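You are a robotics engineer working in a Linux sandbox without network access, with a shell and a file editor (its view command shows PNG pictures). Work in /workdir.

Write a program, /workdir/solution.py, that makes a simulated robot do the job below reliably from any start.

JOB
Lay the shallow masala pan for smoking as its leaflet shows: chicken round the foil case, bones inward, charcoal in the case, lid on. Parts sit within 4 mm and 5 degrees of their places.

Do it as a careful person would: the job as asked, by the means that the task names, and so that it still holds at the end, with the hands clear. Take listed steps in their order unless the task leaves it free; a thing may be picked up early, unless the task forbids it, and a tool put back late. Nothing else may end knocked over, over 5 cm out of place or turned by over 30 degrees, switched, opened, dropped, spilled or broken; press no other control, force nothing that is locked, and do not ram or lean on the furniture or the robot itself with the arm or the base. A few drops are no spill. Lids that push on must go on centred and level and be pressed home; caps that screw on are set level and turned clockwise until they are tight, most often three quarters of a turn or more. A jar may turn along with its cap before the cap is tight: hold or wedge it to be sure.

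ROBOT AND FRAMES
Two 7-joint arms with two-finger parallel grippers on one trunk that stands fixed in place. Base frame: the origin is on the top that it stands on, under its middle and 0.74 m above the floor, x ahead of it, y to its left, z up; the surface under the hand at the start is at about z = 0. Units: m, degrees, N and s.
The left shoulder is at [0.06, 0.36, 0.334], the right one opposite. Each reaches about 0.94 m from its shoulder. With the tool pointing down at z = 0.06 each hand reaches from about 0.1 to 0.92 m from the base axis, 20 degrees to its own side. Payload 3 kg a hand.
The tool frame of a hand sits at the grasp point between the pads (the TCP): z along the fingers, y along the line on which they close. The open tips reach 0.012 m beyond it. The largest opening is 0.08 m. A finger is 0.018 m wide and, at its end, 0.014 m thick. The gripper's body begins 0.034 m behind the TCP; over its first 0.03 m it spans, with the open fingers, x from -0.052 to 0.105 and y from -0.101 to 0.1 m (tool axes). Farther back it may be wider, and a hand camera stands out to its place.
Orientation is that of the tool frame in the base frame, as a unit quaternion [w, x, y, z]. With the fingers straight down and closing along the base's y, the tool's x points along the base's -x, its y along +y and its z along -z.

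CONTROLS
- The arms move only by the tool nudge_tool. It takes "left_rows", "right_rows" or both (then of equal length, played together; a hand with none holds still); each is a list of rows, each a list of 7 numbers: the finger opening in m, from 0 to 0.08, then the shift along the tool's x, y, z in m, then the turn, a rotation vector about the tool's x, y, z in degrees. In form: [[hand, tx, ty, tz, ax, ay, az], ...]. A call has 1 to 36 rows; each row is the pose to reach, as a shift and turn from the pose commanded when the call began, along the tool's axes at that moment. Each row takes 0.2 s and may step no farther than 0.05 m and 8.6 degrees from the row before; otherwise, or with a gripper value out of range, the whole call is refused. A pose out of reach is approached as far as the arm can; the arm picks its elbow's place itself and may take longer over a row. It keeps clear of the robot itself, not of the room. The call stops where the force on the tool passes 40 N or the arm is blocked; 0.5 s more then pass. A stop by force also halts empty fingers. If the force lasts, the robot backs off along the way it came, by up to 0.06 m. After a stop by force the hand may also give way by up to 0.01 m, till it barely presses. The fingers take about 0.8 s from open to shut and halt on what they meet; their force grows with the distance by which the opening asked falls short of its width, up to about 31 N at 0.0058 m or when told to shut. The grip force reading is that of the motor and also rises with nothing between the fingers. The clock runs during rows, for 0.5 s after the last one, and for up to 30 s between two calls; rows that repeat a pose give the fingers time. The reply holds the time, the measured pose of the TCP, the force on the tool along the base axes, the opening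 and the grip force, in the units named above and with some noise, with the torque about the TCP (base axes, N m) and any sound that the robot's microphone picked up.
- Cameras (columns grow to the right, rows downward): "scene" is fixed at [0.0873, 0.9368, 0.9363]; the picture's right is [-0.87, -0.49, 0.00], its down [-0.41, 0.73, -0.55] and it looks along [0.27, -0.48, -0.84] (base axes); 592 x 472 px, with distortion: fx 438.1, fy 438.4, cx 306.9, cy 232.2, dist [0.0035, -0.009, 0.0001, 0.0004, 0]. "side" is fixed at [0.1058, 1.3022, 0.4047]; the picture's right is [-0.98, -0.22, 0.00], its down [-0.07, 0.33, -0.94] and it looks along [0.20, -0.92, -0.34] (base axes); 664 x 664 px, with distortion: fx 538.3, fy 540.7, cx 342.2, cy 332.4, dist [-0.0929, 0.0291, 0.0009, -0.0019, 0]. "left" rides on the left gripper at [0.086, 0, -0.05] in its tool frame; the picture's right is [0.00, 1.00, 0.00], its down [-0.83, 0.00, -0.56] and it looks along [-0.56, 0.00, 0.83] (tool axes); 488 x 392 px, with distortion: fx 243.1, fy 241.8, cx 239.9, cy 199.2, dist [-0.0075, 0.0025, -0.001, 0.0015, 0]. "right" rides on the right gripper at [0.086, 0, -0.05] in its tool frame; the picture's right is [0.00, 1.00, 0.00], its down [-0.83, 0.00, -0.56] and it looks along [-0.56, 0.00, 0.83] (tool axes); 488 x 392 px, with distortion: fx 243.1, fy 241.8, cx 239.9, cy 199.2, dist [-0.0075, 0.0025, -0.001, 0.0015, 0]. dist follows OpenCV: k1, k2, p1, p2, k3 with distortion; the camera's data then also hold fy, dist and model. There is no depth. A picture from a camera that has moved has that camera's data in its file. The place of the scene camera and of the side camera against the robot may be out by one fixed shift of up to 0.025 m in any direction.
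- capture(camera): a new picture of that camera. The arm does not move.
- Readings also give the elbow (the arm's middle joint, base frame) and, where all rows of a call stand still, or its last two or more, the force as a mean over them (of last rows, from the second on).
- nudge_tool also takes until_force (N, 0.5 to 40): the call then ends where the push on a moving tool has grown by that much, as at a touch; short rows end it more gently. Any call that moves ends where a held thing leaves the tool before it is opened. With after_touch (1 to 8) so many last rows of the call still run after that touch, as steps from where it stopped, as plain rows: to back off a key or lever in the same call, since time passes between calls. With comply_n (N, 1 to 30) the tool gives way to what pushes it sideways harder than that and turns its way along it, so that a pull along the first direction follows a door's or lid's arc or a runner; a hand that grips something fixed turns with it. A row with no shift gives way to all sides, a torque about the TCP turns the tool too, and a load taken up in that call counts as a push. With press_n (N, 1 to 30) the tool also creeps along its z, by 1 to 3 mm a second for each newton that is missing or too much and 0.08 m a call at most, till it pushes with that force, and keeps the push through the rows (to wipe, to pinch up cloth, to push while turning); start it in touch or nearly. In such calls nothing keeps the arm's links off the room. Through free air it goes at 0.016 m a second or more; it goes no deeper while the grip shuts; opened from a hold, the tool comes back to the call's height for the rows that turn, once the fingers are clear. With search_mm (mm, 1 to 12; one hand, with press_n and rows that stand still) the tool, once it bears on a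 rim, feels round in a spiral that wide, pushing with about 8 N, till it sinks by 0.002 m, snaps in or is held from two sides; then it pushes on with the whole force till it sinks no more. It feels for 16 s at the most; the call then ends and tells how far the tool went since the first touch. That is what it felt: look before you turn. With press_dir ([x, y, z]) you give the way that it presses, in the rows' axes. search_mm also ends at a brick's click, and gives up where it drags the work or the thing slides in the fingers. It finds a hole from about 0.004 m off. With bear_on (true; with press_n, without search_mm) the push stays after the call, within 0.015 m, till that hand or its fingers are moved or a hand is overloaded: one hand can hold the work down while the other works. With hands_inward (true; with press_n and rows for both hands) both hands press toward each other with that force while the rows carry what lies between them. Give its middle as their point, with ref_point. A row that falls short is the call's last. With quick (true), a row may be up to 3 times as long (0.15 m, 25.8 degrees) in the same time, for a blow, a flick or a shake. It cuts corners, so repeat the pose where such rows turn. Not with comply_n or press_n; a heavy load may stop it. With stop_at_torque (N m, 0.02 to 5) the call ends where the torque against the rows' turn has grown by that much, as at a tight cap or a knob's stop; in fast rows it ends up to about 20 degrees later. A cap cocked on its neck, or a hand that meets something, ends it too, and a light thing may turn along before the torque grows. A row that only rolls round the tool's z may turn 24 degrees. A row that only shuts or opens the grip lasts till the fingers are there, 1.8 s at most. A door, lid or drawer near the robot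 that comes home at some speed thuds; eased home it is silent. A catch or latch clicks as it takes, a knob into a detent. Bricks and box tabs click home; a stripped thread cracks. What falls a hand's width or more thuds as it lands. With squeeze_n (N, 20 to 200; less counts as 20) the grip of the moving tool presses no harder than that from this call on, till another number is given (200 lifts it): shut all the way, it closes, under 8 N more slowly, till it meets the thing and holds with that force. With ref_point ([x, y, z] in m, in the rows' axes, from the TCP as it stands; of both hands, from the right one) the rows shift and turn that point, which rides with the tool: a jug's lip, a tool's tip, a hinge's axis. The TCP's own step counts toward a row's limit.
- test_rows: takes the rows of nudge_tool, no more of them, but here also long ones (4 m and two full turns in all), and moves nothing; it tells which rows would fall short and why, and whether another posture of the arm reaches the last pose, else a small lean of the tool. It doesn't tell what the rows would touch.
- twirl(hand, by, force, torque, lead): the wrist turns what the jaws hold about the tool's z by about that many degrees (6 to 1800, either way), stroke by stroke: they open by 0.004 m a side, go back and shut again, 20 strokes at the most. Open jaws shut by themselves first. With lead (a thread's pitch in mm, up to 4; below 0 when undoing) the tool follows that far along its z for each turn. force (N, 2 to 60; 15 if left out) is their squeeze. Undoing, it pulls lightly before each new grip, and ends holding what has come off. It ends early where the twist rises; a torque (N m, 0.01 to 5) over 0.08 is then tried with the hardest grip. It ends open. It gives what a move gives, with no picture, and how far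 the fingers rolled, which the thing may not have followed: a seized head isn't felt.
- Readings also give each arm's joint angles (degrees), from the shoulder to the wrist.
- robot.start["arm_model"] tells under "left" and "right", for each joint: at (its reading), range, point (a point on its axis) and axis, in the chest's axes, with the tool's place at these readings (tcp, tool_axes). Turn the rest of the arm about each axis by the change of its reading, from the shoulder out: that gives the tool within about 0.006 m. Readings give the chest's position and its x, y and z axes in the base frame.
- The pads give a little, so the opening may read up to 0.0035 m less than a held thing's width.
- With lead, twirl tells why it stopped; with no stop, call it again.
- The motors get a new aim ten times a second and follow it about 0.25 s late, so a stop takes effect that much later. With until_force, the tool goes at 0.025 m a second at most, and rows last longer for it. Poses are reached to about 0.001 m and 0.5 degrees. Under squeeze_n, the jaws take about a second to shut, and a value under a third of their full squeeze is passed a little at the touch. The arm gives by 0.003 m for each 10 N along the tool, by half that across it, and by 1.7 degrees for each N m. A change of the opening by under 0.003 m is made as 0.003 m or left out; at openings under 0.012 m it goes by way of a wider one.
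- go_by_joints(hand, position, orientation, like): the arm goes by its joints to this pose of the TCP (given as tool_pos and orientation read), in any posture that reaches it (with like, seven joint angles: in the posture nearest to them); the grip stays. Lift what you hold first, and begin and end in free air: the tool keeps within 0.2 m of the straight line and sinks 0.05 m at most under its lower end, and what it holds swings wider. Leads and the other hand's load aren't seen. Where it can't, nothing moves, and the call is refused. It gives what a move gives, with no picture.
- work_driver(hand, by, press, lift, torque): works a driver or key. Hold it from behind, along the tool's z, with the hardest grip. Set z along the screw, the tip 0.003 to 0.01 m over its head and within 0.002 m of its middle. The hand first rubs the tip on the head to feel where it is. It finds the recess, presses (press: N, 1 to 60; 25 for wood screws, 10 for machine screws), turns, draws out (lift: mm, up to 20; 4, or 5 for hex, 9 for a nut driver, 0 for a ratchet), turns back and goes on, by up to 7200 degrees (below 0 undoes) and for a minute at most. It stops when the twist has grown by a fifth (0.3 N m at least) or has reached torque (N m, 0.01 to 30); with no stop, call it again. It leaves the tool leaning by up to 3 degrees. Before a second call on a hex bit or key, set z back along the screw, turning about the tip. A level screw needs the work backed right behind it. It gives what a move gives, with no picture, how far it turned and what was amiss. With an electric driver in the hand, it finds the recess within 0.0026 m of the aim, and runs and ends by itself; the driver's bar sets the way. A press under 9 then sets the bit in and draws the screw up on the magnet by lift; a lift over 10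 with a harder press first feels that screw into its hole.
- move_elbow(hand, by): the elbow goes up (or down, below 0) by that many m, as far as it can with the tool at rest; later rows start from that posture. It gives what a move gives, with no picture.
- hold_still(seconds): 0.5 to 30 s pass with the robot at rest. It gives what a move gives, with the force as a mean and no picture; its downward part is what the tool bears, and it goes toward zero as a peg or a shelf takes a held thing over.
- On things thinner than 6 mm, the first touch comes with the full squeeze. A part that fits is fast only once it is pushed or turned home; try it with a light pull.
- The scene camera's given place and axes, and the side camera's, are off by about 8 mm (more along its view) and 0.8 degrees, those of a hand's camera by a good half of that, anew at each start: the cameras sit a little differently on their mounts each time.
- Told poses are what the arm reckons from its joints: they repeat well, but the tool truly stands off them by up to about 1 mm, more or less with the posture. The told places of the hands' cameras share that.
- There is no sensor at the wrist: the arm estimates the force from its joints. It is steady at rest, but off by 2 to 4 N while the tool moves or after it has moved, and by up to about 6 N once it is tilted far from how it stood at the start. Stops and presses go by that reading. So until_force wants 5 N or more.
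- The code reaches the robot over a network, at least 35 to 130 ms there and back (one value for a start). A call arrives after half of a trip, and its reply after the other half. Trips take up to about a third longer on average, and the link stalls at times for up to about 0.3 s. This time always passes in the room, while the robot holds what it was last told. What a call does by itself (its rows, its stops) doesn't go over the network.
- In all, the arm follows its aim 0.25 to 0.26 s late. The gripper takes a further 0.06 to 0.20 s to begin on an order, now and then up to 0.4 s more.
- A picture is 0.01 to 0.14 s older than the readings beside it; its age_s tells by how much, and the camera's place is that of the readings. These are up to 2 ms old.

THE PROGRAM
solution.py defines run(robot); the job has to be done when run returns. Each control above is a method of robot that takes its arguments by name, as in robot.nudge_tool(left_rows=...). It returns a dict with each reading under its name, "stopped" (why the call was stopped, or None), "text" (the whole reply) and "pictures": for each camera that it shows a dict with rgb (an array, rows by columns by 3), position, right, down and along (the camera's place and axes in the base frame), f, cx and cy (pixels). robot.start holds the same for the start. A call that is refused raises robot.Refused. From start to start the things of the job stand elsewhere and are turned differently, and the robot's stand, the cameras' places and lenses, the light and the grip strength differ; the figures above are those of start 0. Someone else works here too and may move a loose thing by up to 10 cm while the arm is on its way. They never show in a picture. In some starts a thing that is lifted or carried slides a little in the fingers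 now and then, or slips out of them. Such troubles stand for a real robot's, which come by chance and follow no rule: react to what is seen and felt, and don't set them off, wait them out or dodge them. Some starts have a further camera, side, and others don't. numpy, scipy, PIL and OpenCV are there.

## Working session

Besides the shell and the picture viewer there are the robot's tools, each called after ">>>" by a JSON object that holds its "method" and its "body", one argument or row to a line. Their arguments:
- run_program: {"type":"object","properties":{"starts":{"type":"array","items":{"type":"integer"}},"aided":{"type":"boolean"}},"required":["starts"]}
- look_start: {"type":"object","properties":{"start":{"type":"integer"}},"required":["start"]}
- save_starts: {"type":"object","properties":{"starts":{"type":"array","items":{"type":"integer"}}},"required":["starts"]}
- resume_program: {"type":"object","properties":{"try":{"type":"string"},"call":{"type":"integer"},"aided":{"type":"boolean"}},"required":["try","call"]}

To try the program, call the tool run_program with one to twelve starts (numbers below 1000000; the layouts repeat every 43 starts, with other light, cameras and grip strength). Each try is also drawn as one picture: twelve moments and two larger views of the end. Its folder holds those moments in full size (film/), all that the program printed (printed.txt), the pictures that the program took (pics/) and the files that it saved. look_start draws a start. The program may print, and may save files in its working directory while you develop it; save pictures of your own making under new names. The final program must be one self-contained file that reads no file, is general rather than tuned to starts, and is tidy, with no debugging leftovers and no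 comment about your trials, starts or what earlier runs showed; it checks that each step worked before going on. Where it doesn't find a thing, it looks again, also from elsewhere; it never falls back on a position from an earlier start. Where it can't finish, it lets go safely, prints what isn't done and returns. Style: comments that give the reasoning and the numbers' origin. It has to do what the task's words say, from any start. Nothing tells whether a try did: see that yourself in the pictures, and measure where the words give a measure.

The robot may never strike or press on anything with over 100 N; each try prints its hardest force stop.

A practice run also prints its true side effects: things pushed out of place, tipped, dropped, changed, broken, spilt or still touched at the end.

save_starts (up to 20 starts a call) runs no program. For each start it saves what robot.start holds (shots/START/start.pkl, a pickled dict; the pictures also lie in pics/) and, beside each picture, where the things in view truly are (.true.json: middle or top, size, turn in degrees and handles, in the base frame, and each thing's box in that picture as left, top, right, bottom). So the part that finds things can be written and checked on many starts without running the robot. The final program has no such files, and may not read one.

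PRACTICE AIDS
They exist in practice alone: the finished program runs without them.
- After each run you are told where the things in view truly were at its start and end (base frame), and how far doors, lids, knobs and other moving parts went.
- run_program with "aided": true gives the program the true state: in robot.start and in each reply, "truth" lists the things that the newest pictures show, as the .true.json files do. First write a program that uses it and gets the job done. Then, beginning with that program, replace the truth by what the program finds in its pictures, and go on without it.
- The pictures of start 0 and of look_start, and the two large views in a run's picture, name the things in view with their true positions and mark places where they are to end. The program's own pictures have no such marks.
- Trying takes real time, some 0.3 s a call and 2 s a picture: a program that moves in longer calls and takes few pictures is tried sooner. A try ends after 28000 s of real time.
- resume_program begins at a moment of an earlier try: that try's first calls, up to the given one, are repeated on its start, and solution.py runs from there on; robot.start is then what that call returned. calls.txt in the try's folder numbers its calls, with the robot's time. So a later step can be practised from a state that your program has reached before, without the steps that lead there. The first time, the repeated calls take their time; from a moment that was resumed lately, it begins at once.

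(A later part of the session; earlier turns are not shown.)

```bash
cd /workdir && cat src/40_things.py src/41_eyes.py
```

```text
# ---------------------------------------------------------------- the things

MASALA, TRAY_FLOOR, CASE_FLOOR = 0.008, 0.004, 0.003    # how high they lift what lies on them

HALF_TURNS = (rot_x(180), rot_y(180), rot_z(180))

Grip = namedtuple("Grip", "pose width")     # the tool in the thing's frame; the width between the pads


def resting(shape, turns):
    """The shape turned in each of these ways, with its lowest point at z = 0."""
    return [Pose([0, 0, -(shape.points @ R[2]).min()], R) for R in turns]


class Thing:
    """A loose thing, and where it was last seen."""

    rests = [Pose()]    # the ways in which it may lie on a level surface
    usual = 1           # so many of them come about unless it is dropped
    turn = 0            # degrees between the headings to try in a search; 0 for a round thing
    spacing = 0.004     # and m between the places
    widths = ()         # between the pads, along its x, y and z
    bulk = (0, 0, 0)    # where it is thickest
    likenesses = ()     # turns after which it looks much the same from afar
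    tipped = False      # whether it leans off the pose that is noted for it

    def __init__(self):
        self.pose = None

    @property
    def points(self):
        return self.pose(self.shape.points)

    @property
    def upright(self):
        return self.pose.R[2, 2] > 0.9

    @property
    def rest(self):
        """The way in which it lies now, as in rests."""
        return Pose([0, 0, self.pose.p[2] - self.points[:, 2].min()], rot_z(-self.pose.yaw) @ self.pose.R)

    def sweep(self, picture, middle, reach, rests=None):
        return sweep(self.shape, picture, middle, reach, rests or self.rests[:self.usual], self.turn, self.spacing)

    def hints(self, picture, middle):
        """Where it may be in a picture from afar: scores and poses."""
        return self.sweep(picture, middle, 0.5)

    def looks_right(self, picture, pose):
        return True

    def ways(self, shift, degrees):
        """The ways in which it may be off where it is."""
        return sliding(shift, degrees * bool(self.turn))

    def fit(self, pictures, guess, shift, degrees):
        """The best match near a pose, and the pose for it."""
        match, pose = self.shape.fit(pictures, guess, self.ways(shift, degrees))
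        # It may have been moved between the pictures, so each of them has to show it.
        return match * all(self.shape.match([picture], pose)[0] > 0.5 * match - 0.15 for picture in pictures), pose

    def grips(self):
        """The grips by which it can be laid in its place."""
        return []

    def plain_grips(self):
        """Grips across each of its level axes, with the finger tips some 5 or else 10 mm above what it lies on."""
        middle, bottom = self.pose(self.bulk)[:2], self.points[:, 2].min()
        return [Grip(self.pose.inv() @ Pose([*middle, bottom + z], pointing_down(heading(axis) + side, lean)), width)
                for z, leans in ((0.0185, (0, 20, -20, 35, -35, 50, -50)), (0.0235, (45, -45))) for lean in leans
                for axis, width in zip(self.pose.R.T, self.widths) if abs(axis[2]) < 0.5 and width < 0.07
                for side in (90, -90)]

    def turning_up(self):
        """A grip for a quarter turn that brings its top up (or sideways first), and how it then rests.

        The hand leans over the end that goes up, so that it is clear of the surface before and after.
        """
        rising = self.pose.R[:, 2] if self.pose.R[2, 2] > -0.5 else self.pose.R[:, 0]
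        frame = flat(*self.pose.p, heading(rising))
        length, _, height = frame.inv()(self.points).max(0)
        tool = frame @ Pose([length - 0.006, 0, height - 0.0055], pointing_down(180, 54))
        width = self.widths[np.argmax(np.abs(frame.R[:, 1] @ self.pose.R))]
        turned = rot_y(np.degrees(np.arcsin(rising[2])) - 90) @ frame.R.T @ self.pose.R
        return Grip(self.pose.inv() @ tool, width), resting(self.shape, [turned])[0]


class Pan(Thing):
    name, shape = "pan", RIM

    @property
    def points(self):
        return self.pose(np.vstack([RIM.points, circle(0.127, 0.075, 150), HANDLES.points]))

    def holds(self, point):
        return apart(point, self.pose.p) < RIM_RADIUS

    def hides(self, point, camera):
        """The share of a point's surroundings that its wall hides from a camera."""
        sight = np.linspace(point + circle(0.025, 0, 8), camera, 100)
        inside = np.linalg.norm((sight - self.pose.p)[..., :2], axis=2) < RIM_RADIUS + 0.003
        crossing = (inside != inside[0]) & (sight[..., 2] < RIM_HEIGHT)
        return np.mean(crossing.any(0) & (inside[0] == self.holds(point)))


class Tray(Thing):
    name, shape, turn, spacing = "tray", TRAY, 6, 0.012

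    def holds(self, point):
        return (np.abs(self.pose.inv()(point)[:2]) < TRAY.points[:, :2].max(0)).all()


class Lid(Thing):
    name, shape, play = "lid", LID, 0.014

    @property
    def points(self):
        return self.pose(np.vstack([LID.points, circle(0.07, 0.03, 60)]))      # with the glass dome

    def looks_right(self, picture, pose):
        return KNOB.fit([picture], pose, sliding(0.005))[0] > 1.1      # the pan's rim passes for its ring

    def ways(self, shift, degrees):
        # Off the top it may also hang askew, or sit up on the pan's rim.
        return np.diag([shift] * 3 + [0.05] * 3)[:5] if self.pose.p[2] > 0.01 else sliding(shift)

    def grips(self):
        # By the knob. Near the arm's own column, the hand has to lean away from it.
        return [Grip(Pose([0, 0, 0.05], pointing_down(yaw, lean)), 0.037) for lean in (25, 0) for yaw in HEADINGS]


class Case(Thing):
    name, shape, play = "foil case", CASE, 0.012

    def grips(self):
        # High on its flared wall; among the chicken, only the finger tips reach down to its rim.
        return [Grip(Pose([0, 0, z], pointing_down(yaw, lean)), 0.062)
                for z, lean in ((0.024, 0), (0.026, 20), (0.026, -20), (0.026, 35), (0.026, 45), (0.032, 0))
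                for yaw in HEADINGS]


class Chicken(Thing):
    turn = 15

    def hints(self, picture, middle):
        return []


class Drumstick(Chicken):
    name, shape, play = "drumstick", DRUMSTICK, 0.008
    rests = [Pose([0, 0, 0.0155])]
    widths, bulk = (0.078, 0.033, 0.031), (0.016, 0, 0)

    def grips(self):
        # Upright, the gripper's body would meet the pan's rim, so the hand leans toward the pan's
        # middle and clears the rim by 5 mm. The pads lie on the one straight stretch of the meat and
        # reach below its widest line, 2 mm short of the floor; elsewhere the wet taper squeezes out.
        return [Grip(Pose([x, 0, 0.0018], pointing_down(0, lean)), 0.029) for x, lean in ((-0.003, 42), (-0.004, 35))]


class Chunk(Chicken):
    name, shape, play = "chunk", CHUNK, 0.006
    rests = resting(CHUNK, [np.eye(3), rot_x(180), rot_x(90), rot_x(-90), rot_y(90), rot_y(-90)])
    widths, likenesses = (0.047, 0.037, 0.031), HALF_TURNS

    def grips(self):
        # As for a drumstick; it lies farther out, so it is held nearer to its inner end.
        # The high grip is for where its neighbours leave the fingers no room.
        return [Grip(Pose([x, 0, z], pointing_down(0, lean)), 0.037)
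                for x, z, lean in ((-0.008, 0.005, 42), (-0.010, 0.005, 35), (-0.008, 0.011, 42))]


class Charcoal(Thing):
    name, shape, play, turn = "charcoal", CHARCOAL, 0.009, 15
    # Its foot is uneven: it stands either plumb or tipped by 7 degrees toward TIPS.
    TIPS = np.array([0.75, -0.66, 0.0])
    rests = resting(CHARCOAL, [rot_x(92), np.eye(3), rot_x(-90), rot_y(90), rot_y(-90), rot_x(180)])
    usual = 2
    widths, likenesses = (0.0265, 0.023, 0.034), HALF_TURNS

    def hints(self, picture, middle):
        return dark_spots(picture, middle + [0, 0, 0.015], 0.5)

    def looks_right(self, picture, pose):
        brightness = picture.rgb.max(2)
        return np.median(picture.at(brightness, pose(0.6 * CHARCOAL.points))) < 0.6 * np.median(brightness)

    def fit(self, pictures, guess, shift, degrees):
        """Also tells whether it is tipped; the pose is always the plumb one."""
        if not self.upright:
            return super().fit(pictures, guess, shift, degrees)
        fits = []
        for lean in (-2, 0, 7):
            rock = Pose([0, 0, -0.017], rot_vec(np.radians(lean) * np.cross([0, 0, 1], self.TIPS))) @ Pose([0, 0, 0.017])
            match, pose = super().fit(pictures, guess @ rock, shift, degrees)
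            fits.append((match, pose @ rock.inv()))
        # The ratio of these two matches is under 0.86 when it is plumb and over 0.96 when it is tipped.
        self.tipped = fits[2][0] > 0.92 * fits[0][0]
        return fits[2 if self.tipped else 1]

    def grips(self):
        # By its top 4 mm: lower down, the finger tips would drag the case along by its rim. Over
        # the middle of the pan, the arm has room only if the hand leans away from it.
        return [Grip(Pose([0.002, 0, z], pointing_down(180, lean)), 0.023) for z, lean in ((0.025, 14), (0.0257, 22))]


def around(degrees, radius, rest):
    return flat(0, 0, MASALA, degrees) @ Pose([radius, 0, 0]) @ rest


# The leaflet's steps, with the places in its drawing from above (the pan's handles lie along x).
STEPS = ([(Case, Pose([0, 0, MASALA]))]
         + [(Drumstick, around(degrees, 0.0757, Drumstick.rests[0])) for degrees in (10, 130, 250, 50, 170, 290)]
         + [(Chunk, around(degrees, 0.084, Chunk.rests[0])) for degrees in (90, 210, 330)]
         + [(Charcoal, Pose([0, 0, MASALA + CASE_FLOOR]) @ Charcoal.rests[1])])
LID_SEAT = Pose([0, 0, 0.067])


# ---------------------------------------------------------------- looking

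HEADINGS = (180, 135, 225, 90, 270, 45, 315, 0)     # of the hand's camera; toward the robot is easiest
OVERVIEWS = ((0.40, 0.30, 0.62), (0.38, 0.70, 0.55), (0.38, -0.10, 0.55))      # places of the camera
FAR = 0.33              # from here a picture shows 0.2 all round, twice as far as a thing may be moved
# The least match of a thing where it is expected, and where it is not. Chicken on masala
# matches from 0.55 up and bare masala below 0.4; all else stands out more.
SEEN, FOUND = 0.5, 0.8


def easiest(choices, cost, enough=40):
    """The first choice that costs little enough, else the cheapest, and its cost; None if all are impossible."""
    best, least = None, np.inf
    for choice in choices:
        price = cost(choice)
        if price < least:
            best, least = choice, price
        if least < enough:
            break
    return best, least


def viewing(camera, yaw, elevation):
    """The tool pose that has the camera at a place, looking down so steeply away from the heading yaw."""
    axes = pointing_down(yaw, elevation - 56)       # the camera looks in toward the fingers by 34 degrees
    return Pose(camera - axes @ CAMERA_AT, axes)


class Scene:
    """The things of the job, found and followed with the camera on the working hand."""

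    def __init__(self, robot, arm):
        self.robot, self.arm = robot, arm
        self.mount = Pose()
        self.pan, self.tray, self.lid, self.case, self.charcoal = Pan(), Tray(), Lid(), Case(), Charcoal()
        self.chicken = [Drumstick() for _ in range(6)] + [Chunk() for _ in range(3)]
        self.things = [self.pan, self.tray, self.lid, self.case, self.charcoal, *self.chicken]

    # -- what lies where

    def others(self, thing):
        return [other for other in self.things if other is not thing and other.pose is not None]

    def base(self, thing, point):
        """The pan or the tray, if a thing at this point lies on it."""
        for base in (self.pan, self.tray):
            if base.pose is not None and thing not in (self.pan, self.tray, self.lid) and base.holds(point):
                return base
        return None

    def ground(self, thing, point):
        """The point under this one on which a thing would lie."""
        z = {self.pan: MASALA, self.tray: TRAY_FLOOR, None: 0.0}[self.base(thing, point)]
        if thing is self.lid and self.pan.holds(point):
            z = LID_SEAT.p[2]
        elif self.case in self.others(thing) and apart(point, self.case.pose.p) < 0.025:
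            z += CASE_FLOOR
        return np.array([point[0], point[1], z])

    def put(self, thing, pose):
        """Note a thing's pose; what lies on the pan or the tray goes along with it."""
        for other in [other for other in self.others(thing) if self.base(other, other.pose.p) is thing]:
            other.pose = pose @ thing.pose.inv() @ other.pose
        thing.pose = pose

    def is_free(self, thing, pose, picture):
        """Whether a likeness of the thing is neither a drawing on a leaflet nor another thing."""
        if self.arm.room.hides(pose.p, picture.pose.p):
            return False
        for other in self.others(thing):
            if thing in (self.pan, self.tray, self.lid):
                taken = 0.2 * (thing is not self.lid and other in (self.pan, self.tray, self.lid))
            else:
                taken = {self.pan: 0, self.tray: 0, self.lid: 0.125, self.case: 0.03 * (thing is not self.charcoal)}.get(other, 0.03)
            if apart(pose.p, other.pose.p) < taken:
                return False
        return True

    # -- pictures

    def picture(self):
        data = self.robot.capture(camera=self.arm.side)["pictures"][self.arm.side]
        return Picture(data, self.mount, hand_in_view(self.arm.pose, self.arm.width))

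    def look_at(self, point, distance, elevation=80, headings=HEADINGS):
        """A picture of a point from the first of these sides that has a clear view and is easy to reach."""
        def cost(view):
            return self.arm.effort([view]) + (400 * self.pan.hides(point, view(CAMERA_AT)) if self.pan.pose else 0)
        for slope in elevation + np.array([0, -12, 20, -24, 35]):
            view, _ = easiest([viewing(point + rot_z(yaw) @ rot_y(-slope) @ [distance, 0, 0], yaw, slope)
                               for yaw in headings], cost, 80)
            if view:
                self.arm.travel([view])
                return self.picture()
        raise Setback("there is no view of %s" % np.round(point, 2))

    def look_into_pan(self, distance):
        return [self.look_at(self.pan.pose.p + [0, 0, 0.025], distance, 78, headings)
                for headings in ((180, 150, 210), (90, 270, 60, 300))]

    def overviews(self):
        pictures = []
        for camera in OVERVIEWS:
            self.arm.travel([viewing(camera, 180, 78)])
            pictures.append(self.picture())
        return pictures

    # -- finding

    def survey(self):
        """Calibrate the camera on the pan, then find the leaflets and all the things."""
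        overviews = self.overviews()
        self.find(self.pan, overviews)
        pictures = [self.look_at(self.pan.pose.p + rot_z(yaw) @ [-0.03, 0, RIM_HEIGHT], 0.25, 63, (yaw, yaw + 25, yaw - 25))
                    for yaw in (180, 90, 270)]
        self.mount, middle = calibrate(pictures + overviews[:1], self.pan.pose.p)
        for picture in pictures + overviews:
            picture.pose = picture.told @ self.mount
        self.pan.pose = HANDLES.fit(pictures, flat(*middle, 0, self.pan.pose.yaw), sliding(0, 6))[1]
        self.arm.room.leaflets = leaflets(overviews)
        for thing in (self.lid, self.case, self.charcoal):
            self.find(thing, overviews)
        picture = self.find(self.tray, overviews)
        self.spot(self.chicken, picture, self.tray.pose.p)
        for piece in self.chicken:
            if piece.pose is None:
                self.find(piece)

    def spot(self, things, picture, middle):
        """Give these things the best matches round a point that no other thing has."""
        kinds = {type(thing): thing for thing in things}.values()
        for _, pose, kind in best_first((match, pose, kind) for kind in kinds
                                        for match, pose in kind.sweep(picture, self.ground(kind, middle), 0.2)
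                                        if match > FOUND):
            thing = next((thing for thing in things if type(thing) is type(kind) and thing.pose is None), None)
            if thing and self.is_free(thing, pose, picture) and thing.looks_right(picture, pose):
                thing.pose = pose

    def places_to_look(self, thing, last, overviews):
        """Where it was; then where it seems to be from high above; then everywhere."""
        if last is not None:
            yield last.p
        hints = best_first((score, pose) for picture in overviews or self.overviews()
                           for score, pose in thing.hints(picture, picture.pose.p * [0.9, 1, 0])
                           if self.is_free(thing, pose, picture))
        yield from [pose.p for _, pose in hints[:4]]
        if self.tray.pose and self.pan.pose:
            yield from [self.tray.pose.p, self.pan.pose.p, *self.pan.pose(circle(0.16, 0, 4))]
        yield from [np.array([x, y, 0]) for y in (0.3, 0.55, 0.05, 0.8, -0.2) for x in (0.52, 0.25)]

    def find(self, thing, overviews=None):
        """Look for a thing till it is found; returns the picture that shows it."""
        last = thing.pose
        if last is not None and self.base(thing, last.p):
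            self.find(self.base(thing, last.p))      # that may be what was moved
            last = thing.pose
        for point in self.places_to_look(thing, last, overviews):
            try:
                picture = self.look_at(self.ground(thing, point), FAR)
                likely = [pose for match, pose in thing.sweep(picture, self.ground(thing, point), 0.2)
                          if match > SEEN and self.is_free(thing, pose, picture) and thing.looks_right(picture, pose)]
                for pose in likely[:2]:
                    if self.confirm(thing, pose, picture):
                        return picture
            except Setback:
                continue
        raise Failed("the %s is nowhere to be seen" % thing.name)

    def confirm(self, thing, pose, far):
        """Look from nearer and from the side: only the thing itself matches in both pictures."""
        ground = self.ground(thing, pose.p)
        if thing in (self.pan, self.tray, self.lid):
            pictures = [far] if apart(far.pose.p, ground) < 0.09 else [self.look_at(ground, FAR)]
            match, pose = thing.shape.fit(pictures, pose, sliding(0.02, 4 * (thing is self.tray), 0.02 * (thing is self.pan)))
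            if thing is self.pan:
                pose = HANDLES.fit(pictures, flat(*pose.p, thing.pose.yaw if thing.pose else 0), sliding(0, 88), 5)[1].at_height(0)
            elif thing is self.tray:
                # It looks the same turned about: take the heading nearest to the former one.
                pose = min((pose, pose @ flat(0, 0, 0, 180)), key=lambda pose: pose.gap(thing.pose or Pose())[1])
        else:
            near = self.look_at(ground + [0, 0, 0.015], 0.22, 80 if self.pan.holds(ground) else 58)
            fits = []
            for i, rest in enumerate(thing.rests):
                for _, pose in thing.sweep(near, ground, 0.016, [rest])[:1]:
                    match, pose = thing.shape.fit([near, far], pose, sliding(0.003, 5 * bool(thing.turn)))
                    fits.append((match * (1 if i < thing.usual else 0.88), pose))
            match, pose = best_first(fits + [(0, pose)])[0]
        found = match > (SEEN if thing in self.chicken and self.pan.holds(ground) else FOUND)
        if found:
            self.put(thing, pose)
        return found

    def see(self, thing, pictures, shift, degrees):
        """Refine a thing's pose; it must be about where it is thought to be."""
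        match, pose = thing.fit(pictures, thing.pose, shift, degrees)
        if match < SEEN:
            raise Setback("it is not where it was")
        sight = pictures[-1].pose.p - pose.p
        along = rot_z(heading(sight))[:, 0]
        if sight[2] < 1.2 * along @ sight:
            # Seen only from low down, a millimetre of error in height would pass for two along the view.
            pose = pose.shifted(along * (along @ (thing.pose.p - pose.p)))
        elif np.linalg.norm(sight) < 0.16:
            # The camera is calibrated at 0.25; at the fingers' distance, things show 1 mm too near to it.
            pose = pose.shifted(-0.001 * along)
        thing.pose = pose

    def verify(self, thing, pictures):
        """From near by, a thing matches at least 8 percent better than its likenesses."""
        fits = [thing.shape.fit(pictures, thing.pose @ Pose(R=turn), sliding(0.004, 10))
                for turn in (np.eye(3), *thing.likenesses)] if thing.likenesses else [(1, None)]
        match, pose = best_first(fits)[0]
        if match > 1.08 * fits[0][0]:
            thing.pose = pose
            raise Misjudged("it lies the other way round")

    def check(self, base, picture, allowed=0.004):
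        """Whether the pan or the tray still stands where it did; if not, it is looked for."""
        near, wide = [base.shape.fit([picture], base.pose, sliding(shift)) for shift in (0.0015, 0.008)]
        match, pose = near if near[0] > 0.85 * wide[0] else wide        # a rim has a second edge
        if match > FOUND and apart(pose.p, base.pose.p) < allowed:
            # One picture errs by half a millimetre, so it is weighed against the earlier ones.
            self.put(base, base.pose.shifted(0.4 * (pose.p - base.pose.p)))
            return True
        self.find(base)
        return False

    def see_held_lid(self, picture, expected):
        """The lid's pose in the fingers. It may have slid along the pads and swung about its knob."""
        x, y, z = self.arm.pose.R.T
        swing = np.radians(25) * y
        slides = np.array([[*0.008 * x, 0, 0, 0], [*0.008 * z, 0, 0, 0],
                           [*np.cross(swing, expected.p - self.arm.pose.p), *swing]])
        self.lid.pose = expected
        match, self.lid.pose = best_first(LID.fit([picture], pose, self.lid.ways(0.004, 0))
                                          for pose in (expected, LID.fit([picture], expected, slides)[1]))[0]
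        if match < FOUND:
            raise Setback("it is not where it was in the fingers")

    def arrangement(self):
        """Where the chicken lies against the pan's handles; the glass lid hides neither."""
        pictures = self.look_into_pan(0.24)
        pan = HANDLES.fit(pictures, self.pan.pose, sliding(0.01, 4))[1]
        return np.array([pan.inv()(piece.shape.fit(pictures, piece.pose, sliding(0.008, 8))[1].p)
                         for piece in self.chicken])
```

```bash
cd /workdir && cat src/42_cook.py
```

```text
# ---------------------------------------------------------------- the job

PARKED = Pose([0.20, -0.70, 0.42], pointing_down(90))       # the right hand, out of the left arm's way
HOVER, LOW = 0.10, 0.04     # heights over a grip: clear of all loose things, and for a last look
TOUCH = 7                   # N; the force reading itself wanders by 4
SQUEEZE = 20                # N, the gentlest grip there is


class Cook:
    """Lays the pan with the left hand, which reaches all the things."""

    def __init__(self, robot):
        self.room = Room(robot)
        self.arm = self.room.arms["left"]
        self.scene = Scene(robot, self.arm)
        self.held = None        # the thing in the hand
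        self.hold = None        # its pose in the tool frame
        self.source = None      # and the stroke by which it was taken
        self.laid = {}          # the things in the pan and their places, in the order of laying
        self.blocked = []       # tool poses on the way to which the hand was held up

    # -- choosing grips and ways

    def opening(self, thing, grip, pose):
        """7 mm to spare at each side, or between laid pieces as much of that as there is room for."""
        for play in (0.014, 0.011):
            if self.hand_gap(thing, pose @ grip.pose, grip.width + play) > 0.004:
                return min(grip.width + play, 0.08)
        return grip.width + thing.play

    def strokes(self, tool):
        """Ways down to a tool pose. By the pan's wall they start farther in, where the arm has more room."""
        inward = (self.scene.pan.pose.p - tool.p) * [1, 1, 0]
        if 0.05 < np.linalg.norm(inward) < RIM_RADIUS:
            inward /= np.linalg.norm(inward)
            return [[tool.shifted(shift * inward + [0, 0, HOVER]), tool.shifted(0.002 * inward + [0, 0, LOW]), tool]
                    for shift in (0.005, 0.05)]
        return [[tool.shifted([0, 0, HOVER]), tool.shifted([0, 0, LOW]), tool]]

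    def stroke(self, tool):
        strokes = self.strokes(tool)
        return len(strokes) > 1 and easiest(strokes, self.arm.effort)[0] or strokes[0]

    def gap(self, thing, centres, radii):
        """The least gap to the other things of balls that come straight down to these centres."""
        points = np.vstack([other.points for other in self.scene.others(thing)])
        points = points[cdist(points[:, :2], centres[:1, :2])[:, 0] < 0.3]
        above = np.maximum(centres[:, 2:] - points[:, 2], 0)
        return (np.hypot(cdist(centres[:, :2], points[:, :2]), above) - radii[:, None]).min(initial=1.0)

    def hand_gap(self, thing, tool, opening):
        """The fingers count as 3 mm thinner: unlike the rest of the hand, they may brush what they pass."""
        balls = hand_balls(opening)
        return self.gap(thing, tool(balls[:, :3]), balls[:, 3] - 0.003 * (balls[:, 2] > -0.03))

    def failures(self, tool):
        """How often the hand was held up on its way to about this pose."""
        return sum(distance < 0.01 and angle < 6 for distance, angle in map(tool.gap, self.blocked))

    def cost(self, thing, grip, pose):
        """How awkward it is to come down to a grip on a thing in this pose; infinite if it can't be done."""
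        tool = pose @ grip.pose
        gap = self.hand_gap(thing, tool, grip.width + thing.play)
        if gap < 0:
            return np.inf
        return (4e6 * max(0, 0.006 - gap) ** 2 + 200 * self.failures(tool)
                + min(self.arm.effort(stroke, NO_LOAD) for stroke in self.strokes(tool)))

    # -- taking and setting down

    def go(self, *poses, **how):
        if not self.arm.move(*poses, **how):
            self.blocked.append(poses[-1])
            raise Setback("the hand was held up")

    def travel(self, stroke, onward=()):
        try:
            self.arm.travel([*stroke, *onward])
        except Setback:
            self.blocked.append(stroke[-1])
            raise

    def lower(self, tool):
        """Feel the way down to a pose; returns how far above it the tool has ended.

        The arm may lag by 2 mm to a side; a short last move in the same direction cuts that to 0.5.
        """
        self.arm.move(tool.shifted([0, 0, 0.008]), step=0.005, until_force=TOUCH + 2)
        if self.arm.pose.p[2] < tool.p[2] + 0.01:
            self.arm.move(tool, step=0.003, until_force=TOUCH)
        return self.arm.pose.p[2] - tool.p[2]

    def approach(self, thing, grip, onward=()):
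        """Come down toward a grip, looking twice on the way; returns the stroke as the thing then lies."""
        arm, scene = self.arm, self.scene
        stroke = self.stroke(thing.pose @ grip.pose)
        hover, low, _ = [thing.pose.inv() @ pose for pose in stroke]
        arm.set_grip(self.opening(thing, grip, thing.pose))
        self.travel(stroke, onward)
        pictures = [scene.picture()]
        scene.see(thing, pictures, 0.008, 10)
        self.go(thing.pose @ low)
        pictures.append(scene.picture())
        scene.see(thing, pictures, 0.004, 6)
        scene.verify(thing, pictures)
        return thing.pose @ hover, thing.pose @ low, thing.pose @ grip.pose

    def reach(self, low, tool):
        """Bring the open fingers down round a thing."""
        self.go(low)
        if self.lower(tool) > 0.0025:
            self.blocked.append(tool)
            raise Setback("the hand was held up")

    def take(self, thing, grip, stroke):
        """Go on down, grip the thing and lift it."""
        arm, (hover, low, tool) = self.arm, stroke
        self.reach(low, tool)
        arm.set_grip(0, squeeze_n=200 if thing is self.scene.lid else SQUEEZE)
        if abs(arm.width - grip.width) > 0.006:
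            raise Setback("the fingers closed to %.3f m, not %.3f" % (arm.width, grip.width))
        # The fingers centre it between them; any miss along the pads stays.
        self.source = stroke
        self.held, self.hold = thing, (grip.pose @ Pose(tool.inv()(arm.pose.p) * [1, 0, 1])).inv()
        points = thinned(self.hold(thing.shape.points), 0.4 * thing.shape.size)
        arm.load, arm.held_width = np.c_[points, np.full(len(points), 0.003)], arm.width
        self.go(low, hover)

    def way_down(self, place):
        """Bring the held thing over its place, as the pan now stands; returns the stroke and the picture."""
        pan = self.scene.pan
        # Half of its rim, seen past the hand, now and then puts a pan that was just found 3 mm off.
        for allowed in (0.0025, 0.004, 0.005):
            stroke, before = self.stroke(pan.pose @ place @ self.hold.inv()), pan.pose
            self.travel(stroke)
            picture = self.scene.picture()
            if self.scene.check(pan, picture, allowed):
                return [pan.pose @ before.inv() @ pose for pose in stroke], picture
        raise Setback("the pan doesn't show where it should")

    def way_to_seat(self, place):
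        """As way_down, for the lid. Its skirt has 1.5 mm of play, so it is seen in one picture with the rim."""
        arm, lid, pan = self.arm, self.scene.lid, self.scene.pan
        for _ in range(3):
            _, picture = self.way_down(place)
            expected = arm.pose @ self.hold
            self.scene.see_held_lid(picture, expected)
            self.hold = arm.pose.inv() @ lid.pose
            distance, angle = lid.pose.gap(expected)
            if distance < 0.005 and angle < 3:
                rim = RIM.fit([picture], pan.pose, sliding(0.0015))[1]
                # Let go just above its seat, it drops in; a skirt that rubs under the stiff arm jerks the pan.
                return self.stroke((rim @ place @ self.hold.inv()).shifted([0, 0, 0.002]))
        raise Setback("it keeps sliding in the fingers")

    def set_down(self, stroke):
        """Lower the held thing along a stroke, let go, and see where it has come to lie."""
        arm, scene, thing, (hover, low, tool) = self.arm, self.scene, self.held, stroke
        in_pan = scene.pan.holds(tool.p)
        self.go(low, step=0.02)
        if self.lower(tool) > 0.005:
            raise Setback("something is in the way")
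        thing.pose, self.held, arm.load = tool @ self.hold, None, NO_LOAD
        arm.set_grip(arm.width + (thing.play if in_pan else 0.012))
        if thing is scene.charcoal and in_pan:
            self.right_charcoal(tool)
        self.withdraw(thing, stroke)

    def withdraw(self, thing, stroke):
        """Rise from a thing, looking twice on the way."""
        self.go(stroke[1], step=0.01)
        near = self.scene.picture()
        self.go(stroke[0])
        self.scene.see(thing, [self.scene.picture(), near], 0.005, 8)

    def right_charcoal(self, tool):
        """With the open fingers round its top: rock it back past plumb and ease it onto its level foot.

        The finger moves with the arm, since jaws that open would let it swing over again.
        """
        charcoal = self.scene.charcoal
        tips = charcoal.pose.R @ charcoal.TIPS
        touch = tool.shifted((self.arm.opening - charcoal.widths[1]) / 2 * charcoal.pose.R[:, 1] + [0, 0, 0.0005])
        for lead, step in ((0.004, 0.002), (-0.0025, 0.001), (0.004, 0.001)):      # tipped, its top is 4 mm over
            self.go(touch.shifted(lead * tips), step=step)

    def let_go(self):
        """Lower what is held till it is borne, open the fingers and rise clear of the things."""
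        arm = self.arm
        # Unless it is nearly down, it goes back to where it came from.
        with suppress(Setback):
            if len(arm.load) and arm.pose(arm.load[:, :3])[:, 2].min() > 0.085:
                arm.travel(self.source)
                arm.move(self.source[1], step=0.01, until_force=TOUCH + 2)
        if len(arm.load):
            lowest = arm.pose(arm.load[:, :3])[:, 2].min()
            arm.load = NO_LOAD
            arm.move(arm.pose.shifted([0, 0, -lowest]), step=0.004, until_force=TOUCH)
        if self.held:
            self.held.pose, self.held = arm.pose @ self.hold, None      # where to look for it first
        if arm.opening == 0:
            arm.set_grip(arm.width + 0.009)
        if arm.pose.p[2] < 0.13:
            arm.move(arm.pose.at_height(0.13), step=0.015)

    # -- laying

    def by_way_of_tray(self, thing, grips, rest, place):
        """Move a thing to a free spot on the tray where it rests so and can be taken on toward its place."""
        tray = self.scene.tray
        self.scene.check(tray, self.scene.look_at(tray.pose.p, FAR))
        priced = [(self.cost(thing, grip, thing.pose), grip) for grip in grips]
        grips = [grip for price, grip in sorted(priced, key=lambda pair: max(pair[0], 60)) if np.isfinite(price)]
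        spots = [flat(x, y, TRAY_FLOOR, yaw) @ rest for yaw in (0, 45, -45, 90, -90, 135, -135, 180)
                 for y in (0.06, 0, -0.06) for x in (0, 0.09, -0.09)]
        points = thinned(thing.shape.points, 0.008)

        def cost(choice):
            grip, pose = choice[0], tray.pose @ choice[1]
            if self.gap(thing, pose(points), np.full(len(points), 0.004)) < 0.004:
                return np.inf
            price = self.cost(thing, grip, pose)
            return price + self.choose(thing, place, pose)[1] if np.isfinite(price) else price
        choice, _ = easiest([(grip, spot) for grip in grips[:3] for spot in spots], cost, 60)
        if choice is None:
            raise Setback("there is no way to take hold of it")
        self.take(thing, choice[0], self.approach(thing, choice[0]))
        stroke = self.stroke(tray.pose @ choice[1] @ self.hold.inv())
        self.travel(stroke)
        self.set_down(stroke)

    def arrival(self, thing, grip, place):
        """How a thing held so is best set in its place (a round one may be turned), and the cost."""
        pan = self.scene.pan
        places = [place @ flat(0, 0, 0, yaw) for yaw in range(0, 360, 360 if thing.turn else 45)]
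        if pan.holds(thing.pose.p) and not thing.turn:      # the charcoal may be in it
            places = [Pose(place.p, pan.pose.R.T @ thing.pose.R)]
        return easiest(places, lambda place: self.cost(thing, grip, pan.pose @ place), 20)

    def grips(self, thing):
        """The grips for a thing's next move: into its place, or onto its foot first."""
        # Each degree that a piece lies askew in the pan takes 1 mm of the hand's room, unless the hand stays straight.
        twists = (0, 2, -2, 4, -4, 7, -7) if thing.turn and self.scene.pan.holds(thing.pose.p) else (0,)
        return [Grip(Pose(grip.pose.p, rot_z(twist) @ grip.pose.R), grip.width)
                for twist in twists for grip in (thing.grips() if thing.upright else [thing.turning_up()[0]])]

    def choose(self, thing, place, pose=None):
        """The best of these grips, and the cost."""
        there = copy(thing)
        there.pose = pose or thing.pose

        def cost(grip):
            price = self.cost(thing, grip, there.pose)
            return price + self.arrival(thing, grip, place)[1] if there.upright and np.isfinite(price) else price
        return easiest(self.grips(there), cost, 60)

    def obstacle(self, thing):
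        """The last laid of a thing's neighbours, if they keep the fingers from it."""
        near = [other for other in self.laid if other is not self.scene.case and apart(other.pose.p, thing.pose.p) < 0.1]

        def has_room(grip):
            tool = thing.pose @ grip.pose
            return self.hand_gap(thing, tool, grip.width + thing.play) > 0 and not self.failures(tool)
        return near[-1] if near and not any(map(has_room, self.grips(thing))) else None

    def advance(self, thing, place, share):
        """One move toward a thing's place: straight there, or to the tray to get a better hold of it."""
        grip, _ = self.choose(thing, place)
        base = self.scene.base(thing, thing.pose.p)
        # To turn a thing up, the hand lies nearly level; off the tray it might meet what belongs to others.
        if (grip is None or (base is not self.scene.pan and self.cost(thing, grip, thing.pose) > 150)
                or (base is None and not thing.upright)):
            self.by_way_of_tray(thing, thing.plain_grips(), thing.rest, place)
        elif not thing.upright:
            self.by_way_of_tray(thing, [grip], thing.turning_up()[1], place)
        else:
            stroke = self.approach(thing, grip)
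            if self.sits(thing, place, share):      # it only looked amiss from farther off
                self.go(stroke[0])
            elif thing.tipped:
                self.reach(*[pose.shifted(0.003 * thing.pose.R @ thing.TIPS) for pose in stroke[1:]])
                self.right_charcoal(stroke[2])
                self.withdraw(thing, stroke)
            else:
                self.take(thing, grip, stroke)
                self.set_down(self.way_down(self.arrival(thing, grip, place)[0])[0])

    def move_lid(self, place):
        """Carry the lid level, in straight lines that keep it off the arm's column, and set it down."""
        arm, lid, pan = self.arm, self.scene.lid, self.scene.pan

        def carry(choice):
            grip, place = choice
            start, end = lid.pose @ grip.pose, pan.pose @ place @ grip.pose
            via = start.toward(end, 2)[0].at_height(max(start.p[2], end.p[2]) + HOVER)
            out = (via.p - arm.shoulder) * [1, 1, 0]
            via = via.shifted(out * max(0, 0.33 / np.linalg.norm(out) - 1))
            return [start.shifted([0, 0, HOVER]), via, end.shifted([0, 0, HOVER]), end]

        def cost(choice):
            price = self.cost(lid, choice[0], lid.pose)
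            return price + arm.effort([lid.pose.shifted([0, 0, HOVER]) @ choice[0].pose, lid.pose @ choice[0].pose,
                                       *carry(choice)]) if np.isfinite(price) else price
        # The hand turns about as the arm swings round its column.
        goal = pan.pose @ place
        swing = heading(goal.p - arm.shoulder) - heading(lid.pose.p - arm.shoulder)
        choice, _ = easiest([(grip, place @ flat(0, 0, 0, lid.pose.yaw + share * swing - goal.yaw))
                             for share in (1, 0.5, 0) for grip in lid.grips()], cost, 90)
        if choice is None:
            raise Setback("there is no way to carry it")
        way = carry(choice)
        self.take(lid, choice[0], self.approach(lid, choice[0], way))
        if place is LID_SEAT:
            arm.move(*way[1:-1], step=0.02)     # if it falls short, way_to_seat goes on by joints
            self.set_down(self.way_to_seat(choice[1]))
        else:
            self.go(*way[1:-1], step=0.02)
            self.set_down(self.stroke(way[-1]))

    def sits(self, thing, place, share):
        """Whether a thing was last seen within this share of the 4 mm and 5 degrees allowed."""
        distance, angle = thing.pose.gap(self.scene.pan.pose @ place)
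        return distance < 0.004 * share and (angle < 5 * share or not thing.turn) and not thing.tipped

    def lay(self, thing, place):
        """Move a thing till it is seen in its place, with room left for the error of the seeing."""
        scene = self.scene
        for attempt in range(12):
            share = 0.65 if attempt < 4 else 0.8
            moved = thing if thing is scene.lid else self.obstacle(thing) or thing
            try:
                if thing is scene.lid:
                    self.move_lid(place)
                elif moved is thing:
                    self.advance(thing, place, share)
                else:
                    self.by_way_of_tray(moved, moved.grips(), moved.rest, self.laid.pop(moved))
            except Setback as trouble:
                self.recover(moved, trouble)
                if thing is not scene.lid:      # only a close look is good enough for the small things
                    continue
            if self.sits(thing, place, share):
                return
        raise Failed("the %s is not in its place" % thing.name)

    def recover(self, thing, trouble):
        print("%s: %s" % (thing.name, trouble))
        self.let_go()
        if not isinstance(trouble, Misjudged):
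            self.scene.find(thing)

    def still_sits(self, thing, pictures):
        """Whether a laid thing is in its place: in pictures from above or, if in doubt, at a close look."""
        place, last = self.laid[thing], thing.pose
        try:
            self.scene.see(thing, pictures, 0.005, 7)
            # These pictures are good to 2 mm and 4 degrees; unless they show a change, the last close look stands.
            distance, angle = last.gap(thing.pose)
            if distance < 0.002 and angle < 4 and not thing.tipped:
                thing.pose = last
                return self.sits(thing, place, 1)
        except Setback:
            self.scene.find(thing)
        grip, _ = easiest(thing.grips(), lambda grip: self.arm.effort(self.stroke(thing.pose @ grip.pose)))
        if grip is None or not thing.upright:
            return False
        try:
            self.go(self.approach(thing, grip)[0])
        except Setback as trouble:
            self.recover(thing, trouble)
            return False
        return self.sits(thing, place, 0.8)

    def misplaced(self):
        """The last laid thing that no longer sits, if there is one."""
        pictures = self.scene.look_into_pan(0.24)
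        if not self.scene.check(self.scene.pan, pictures[0], 0.0025):
            pictures = self.scene.look_into_pan(0.24)
        return next((thing for thing in reversed(self.laid) if not self.still_sits(thing, pictures)), None)

    def open_steps(self):
        return [(kind, place) for kind, place in STEPS if place not in self.laid.values()]

    def fill(self):
        """Lay what is missing, in the leaflet's order, till a look from above shows nothing amiss."""
        for _ in range(30):
            kind, place = next(iter(self.open_steps()), (None, None))
            # Once the charcoal stands, it is in the hand's way; so the chicken is checked before that, too.
            thing = self.misplaced() if kind in (Charcoal, None) else None
            if thing:
                place = self.laid.pop(thing)
            elif kind:
                # The one that is easiest to lay; if none can go straight there, the one farthest from the arm's column.
                thing = min((thing for thing in self.scene.things if type(thing) is kind and thing not in self.laid),
                            key=lambda thing: (self.choose(thing, place)[1], -apart(thing.pose.p, self.arm.shoulder)))
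            else:
                return
            self.lay(thing, place)
            self.laid[thing] = place
        raise Failed("the things in the pan keep shifting")

    def cover(self):
        """Put the lid on. If the chicken has shifted meanwhile, lift it off again and put that right."""
        scene, aside = self.scene, self.scene.lid.pose
        for _ in range(3):
            self.fill()
            before = scene.arrangement()
            self.room.covered = scene.pan
            self.lay(scene.lid, LID_SEAT)
            if np.median(np.linalg.norm(scene.arrangement() - before, axis=1)) < 0.0015:
                return
            self.lay(scene.lid, scene.pan.pose.inv() @ aside)
            self.room.covered = None
        raise Failed("the chicken keeps shifting under the lid")

    def work(self):
        scene = self.scene
        self.room.arms["right"].travel([PARKED])
        self.arm.set_grip(0.08)
        scene.survey()
        self.cover()


def run(robot):
    cook = Cook(robot)
    try:
        cook.work()
    except (Failed, robot.Refused) as trouble:
        steps = [kind.name for kind, _ in cook.open_steps()] + ["lid"]
        print("Stopped: %s. Not done: %s." % (trouble, ", ".join(steps)))
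        cook.let_go()
```

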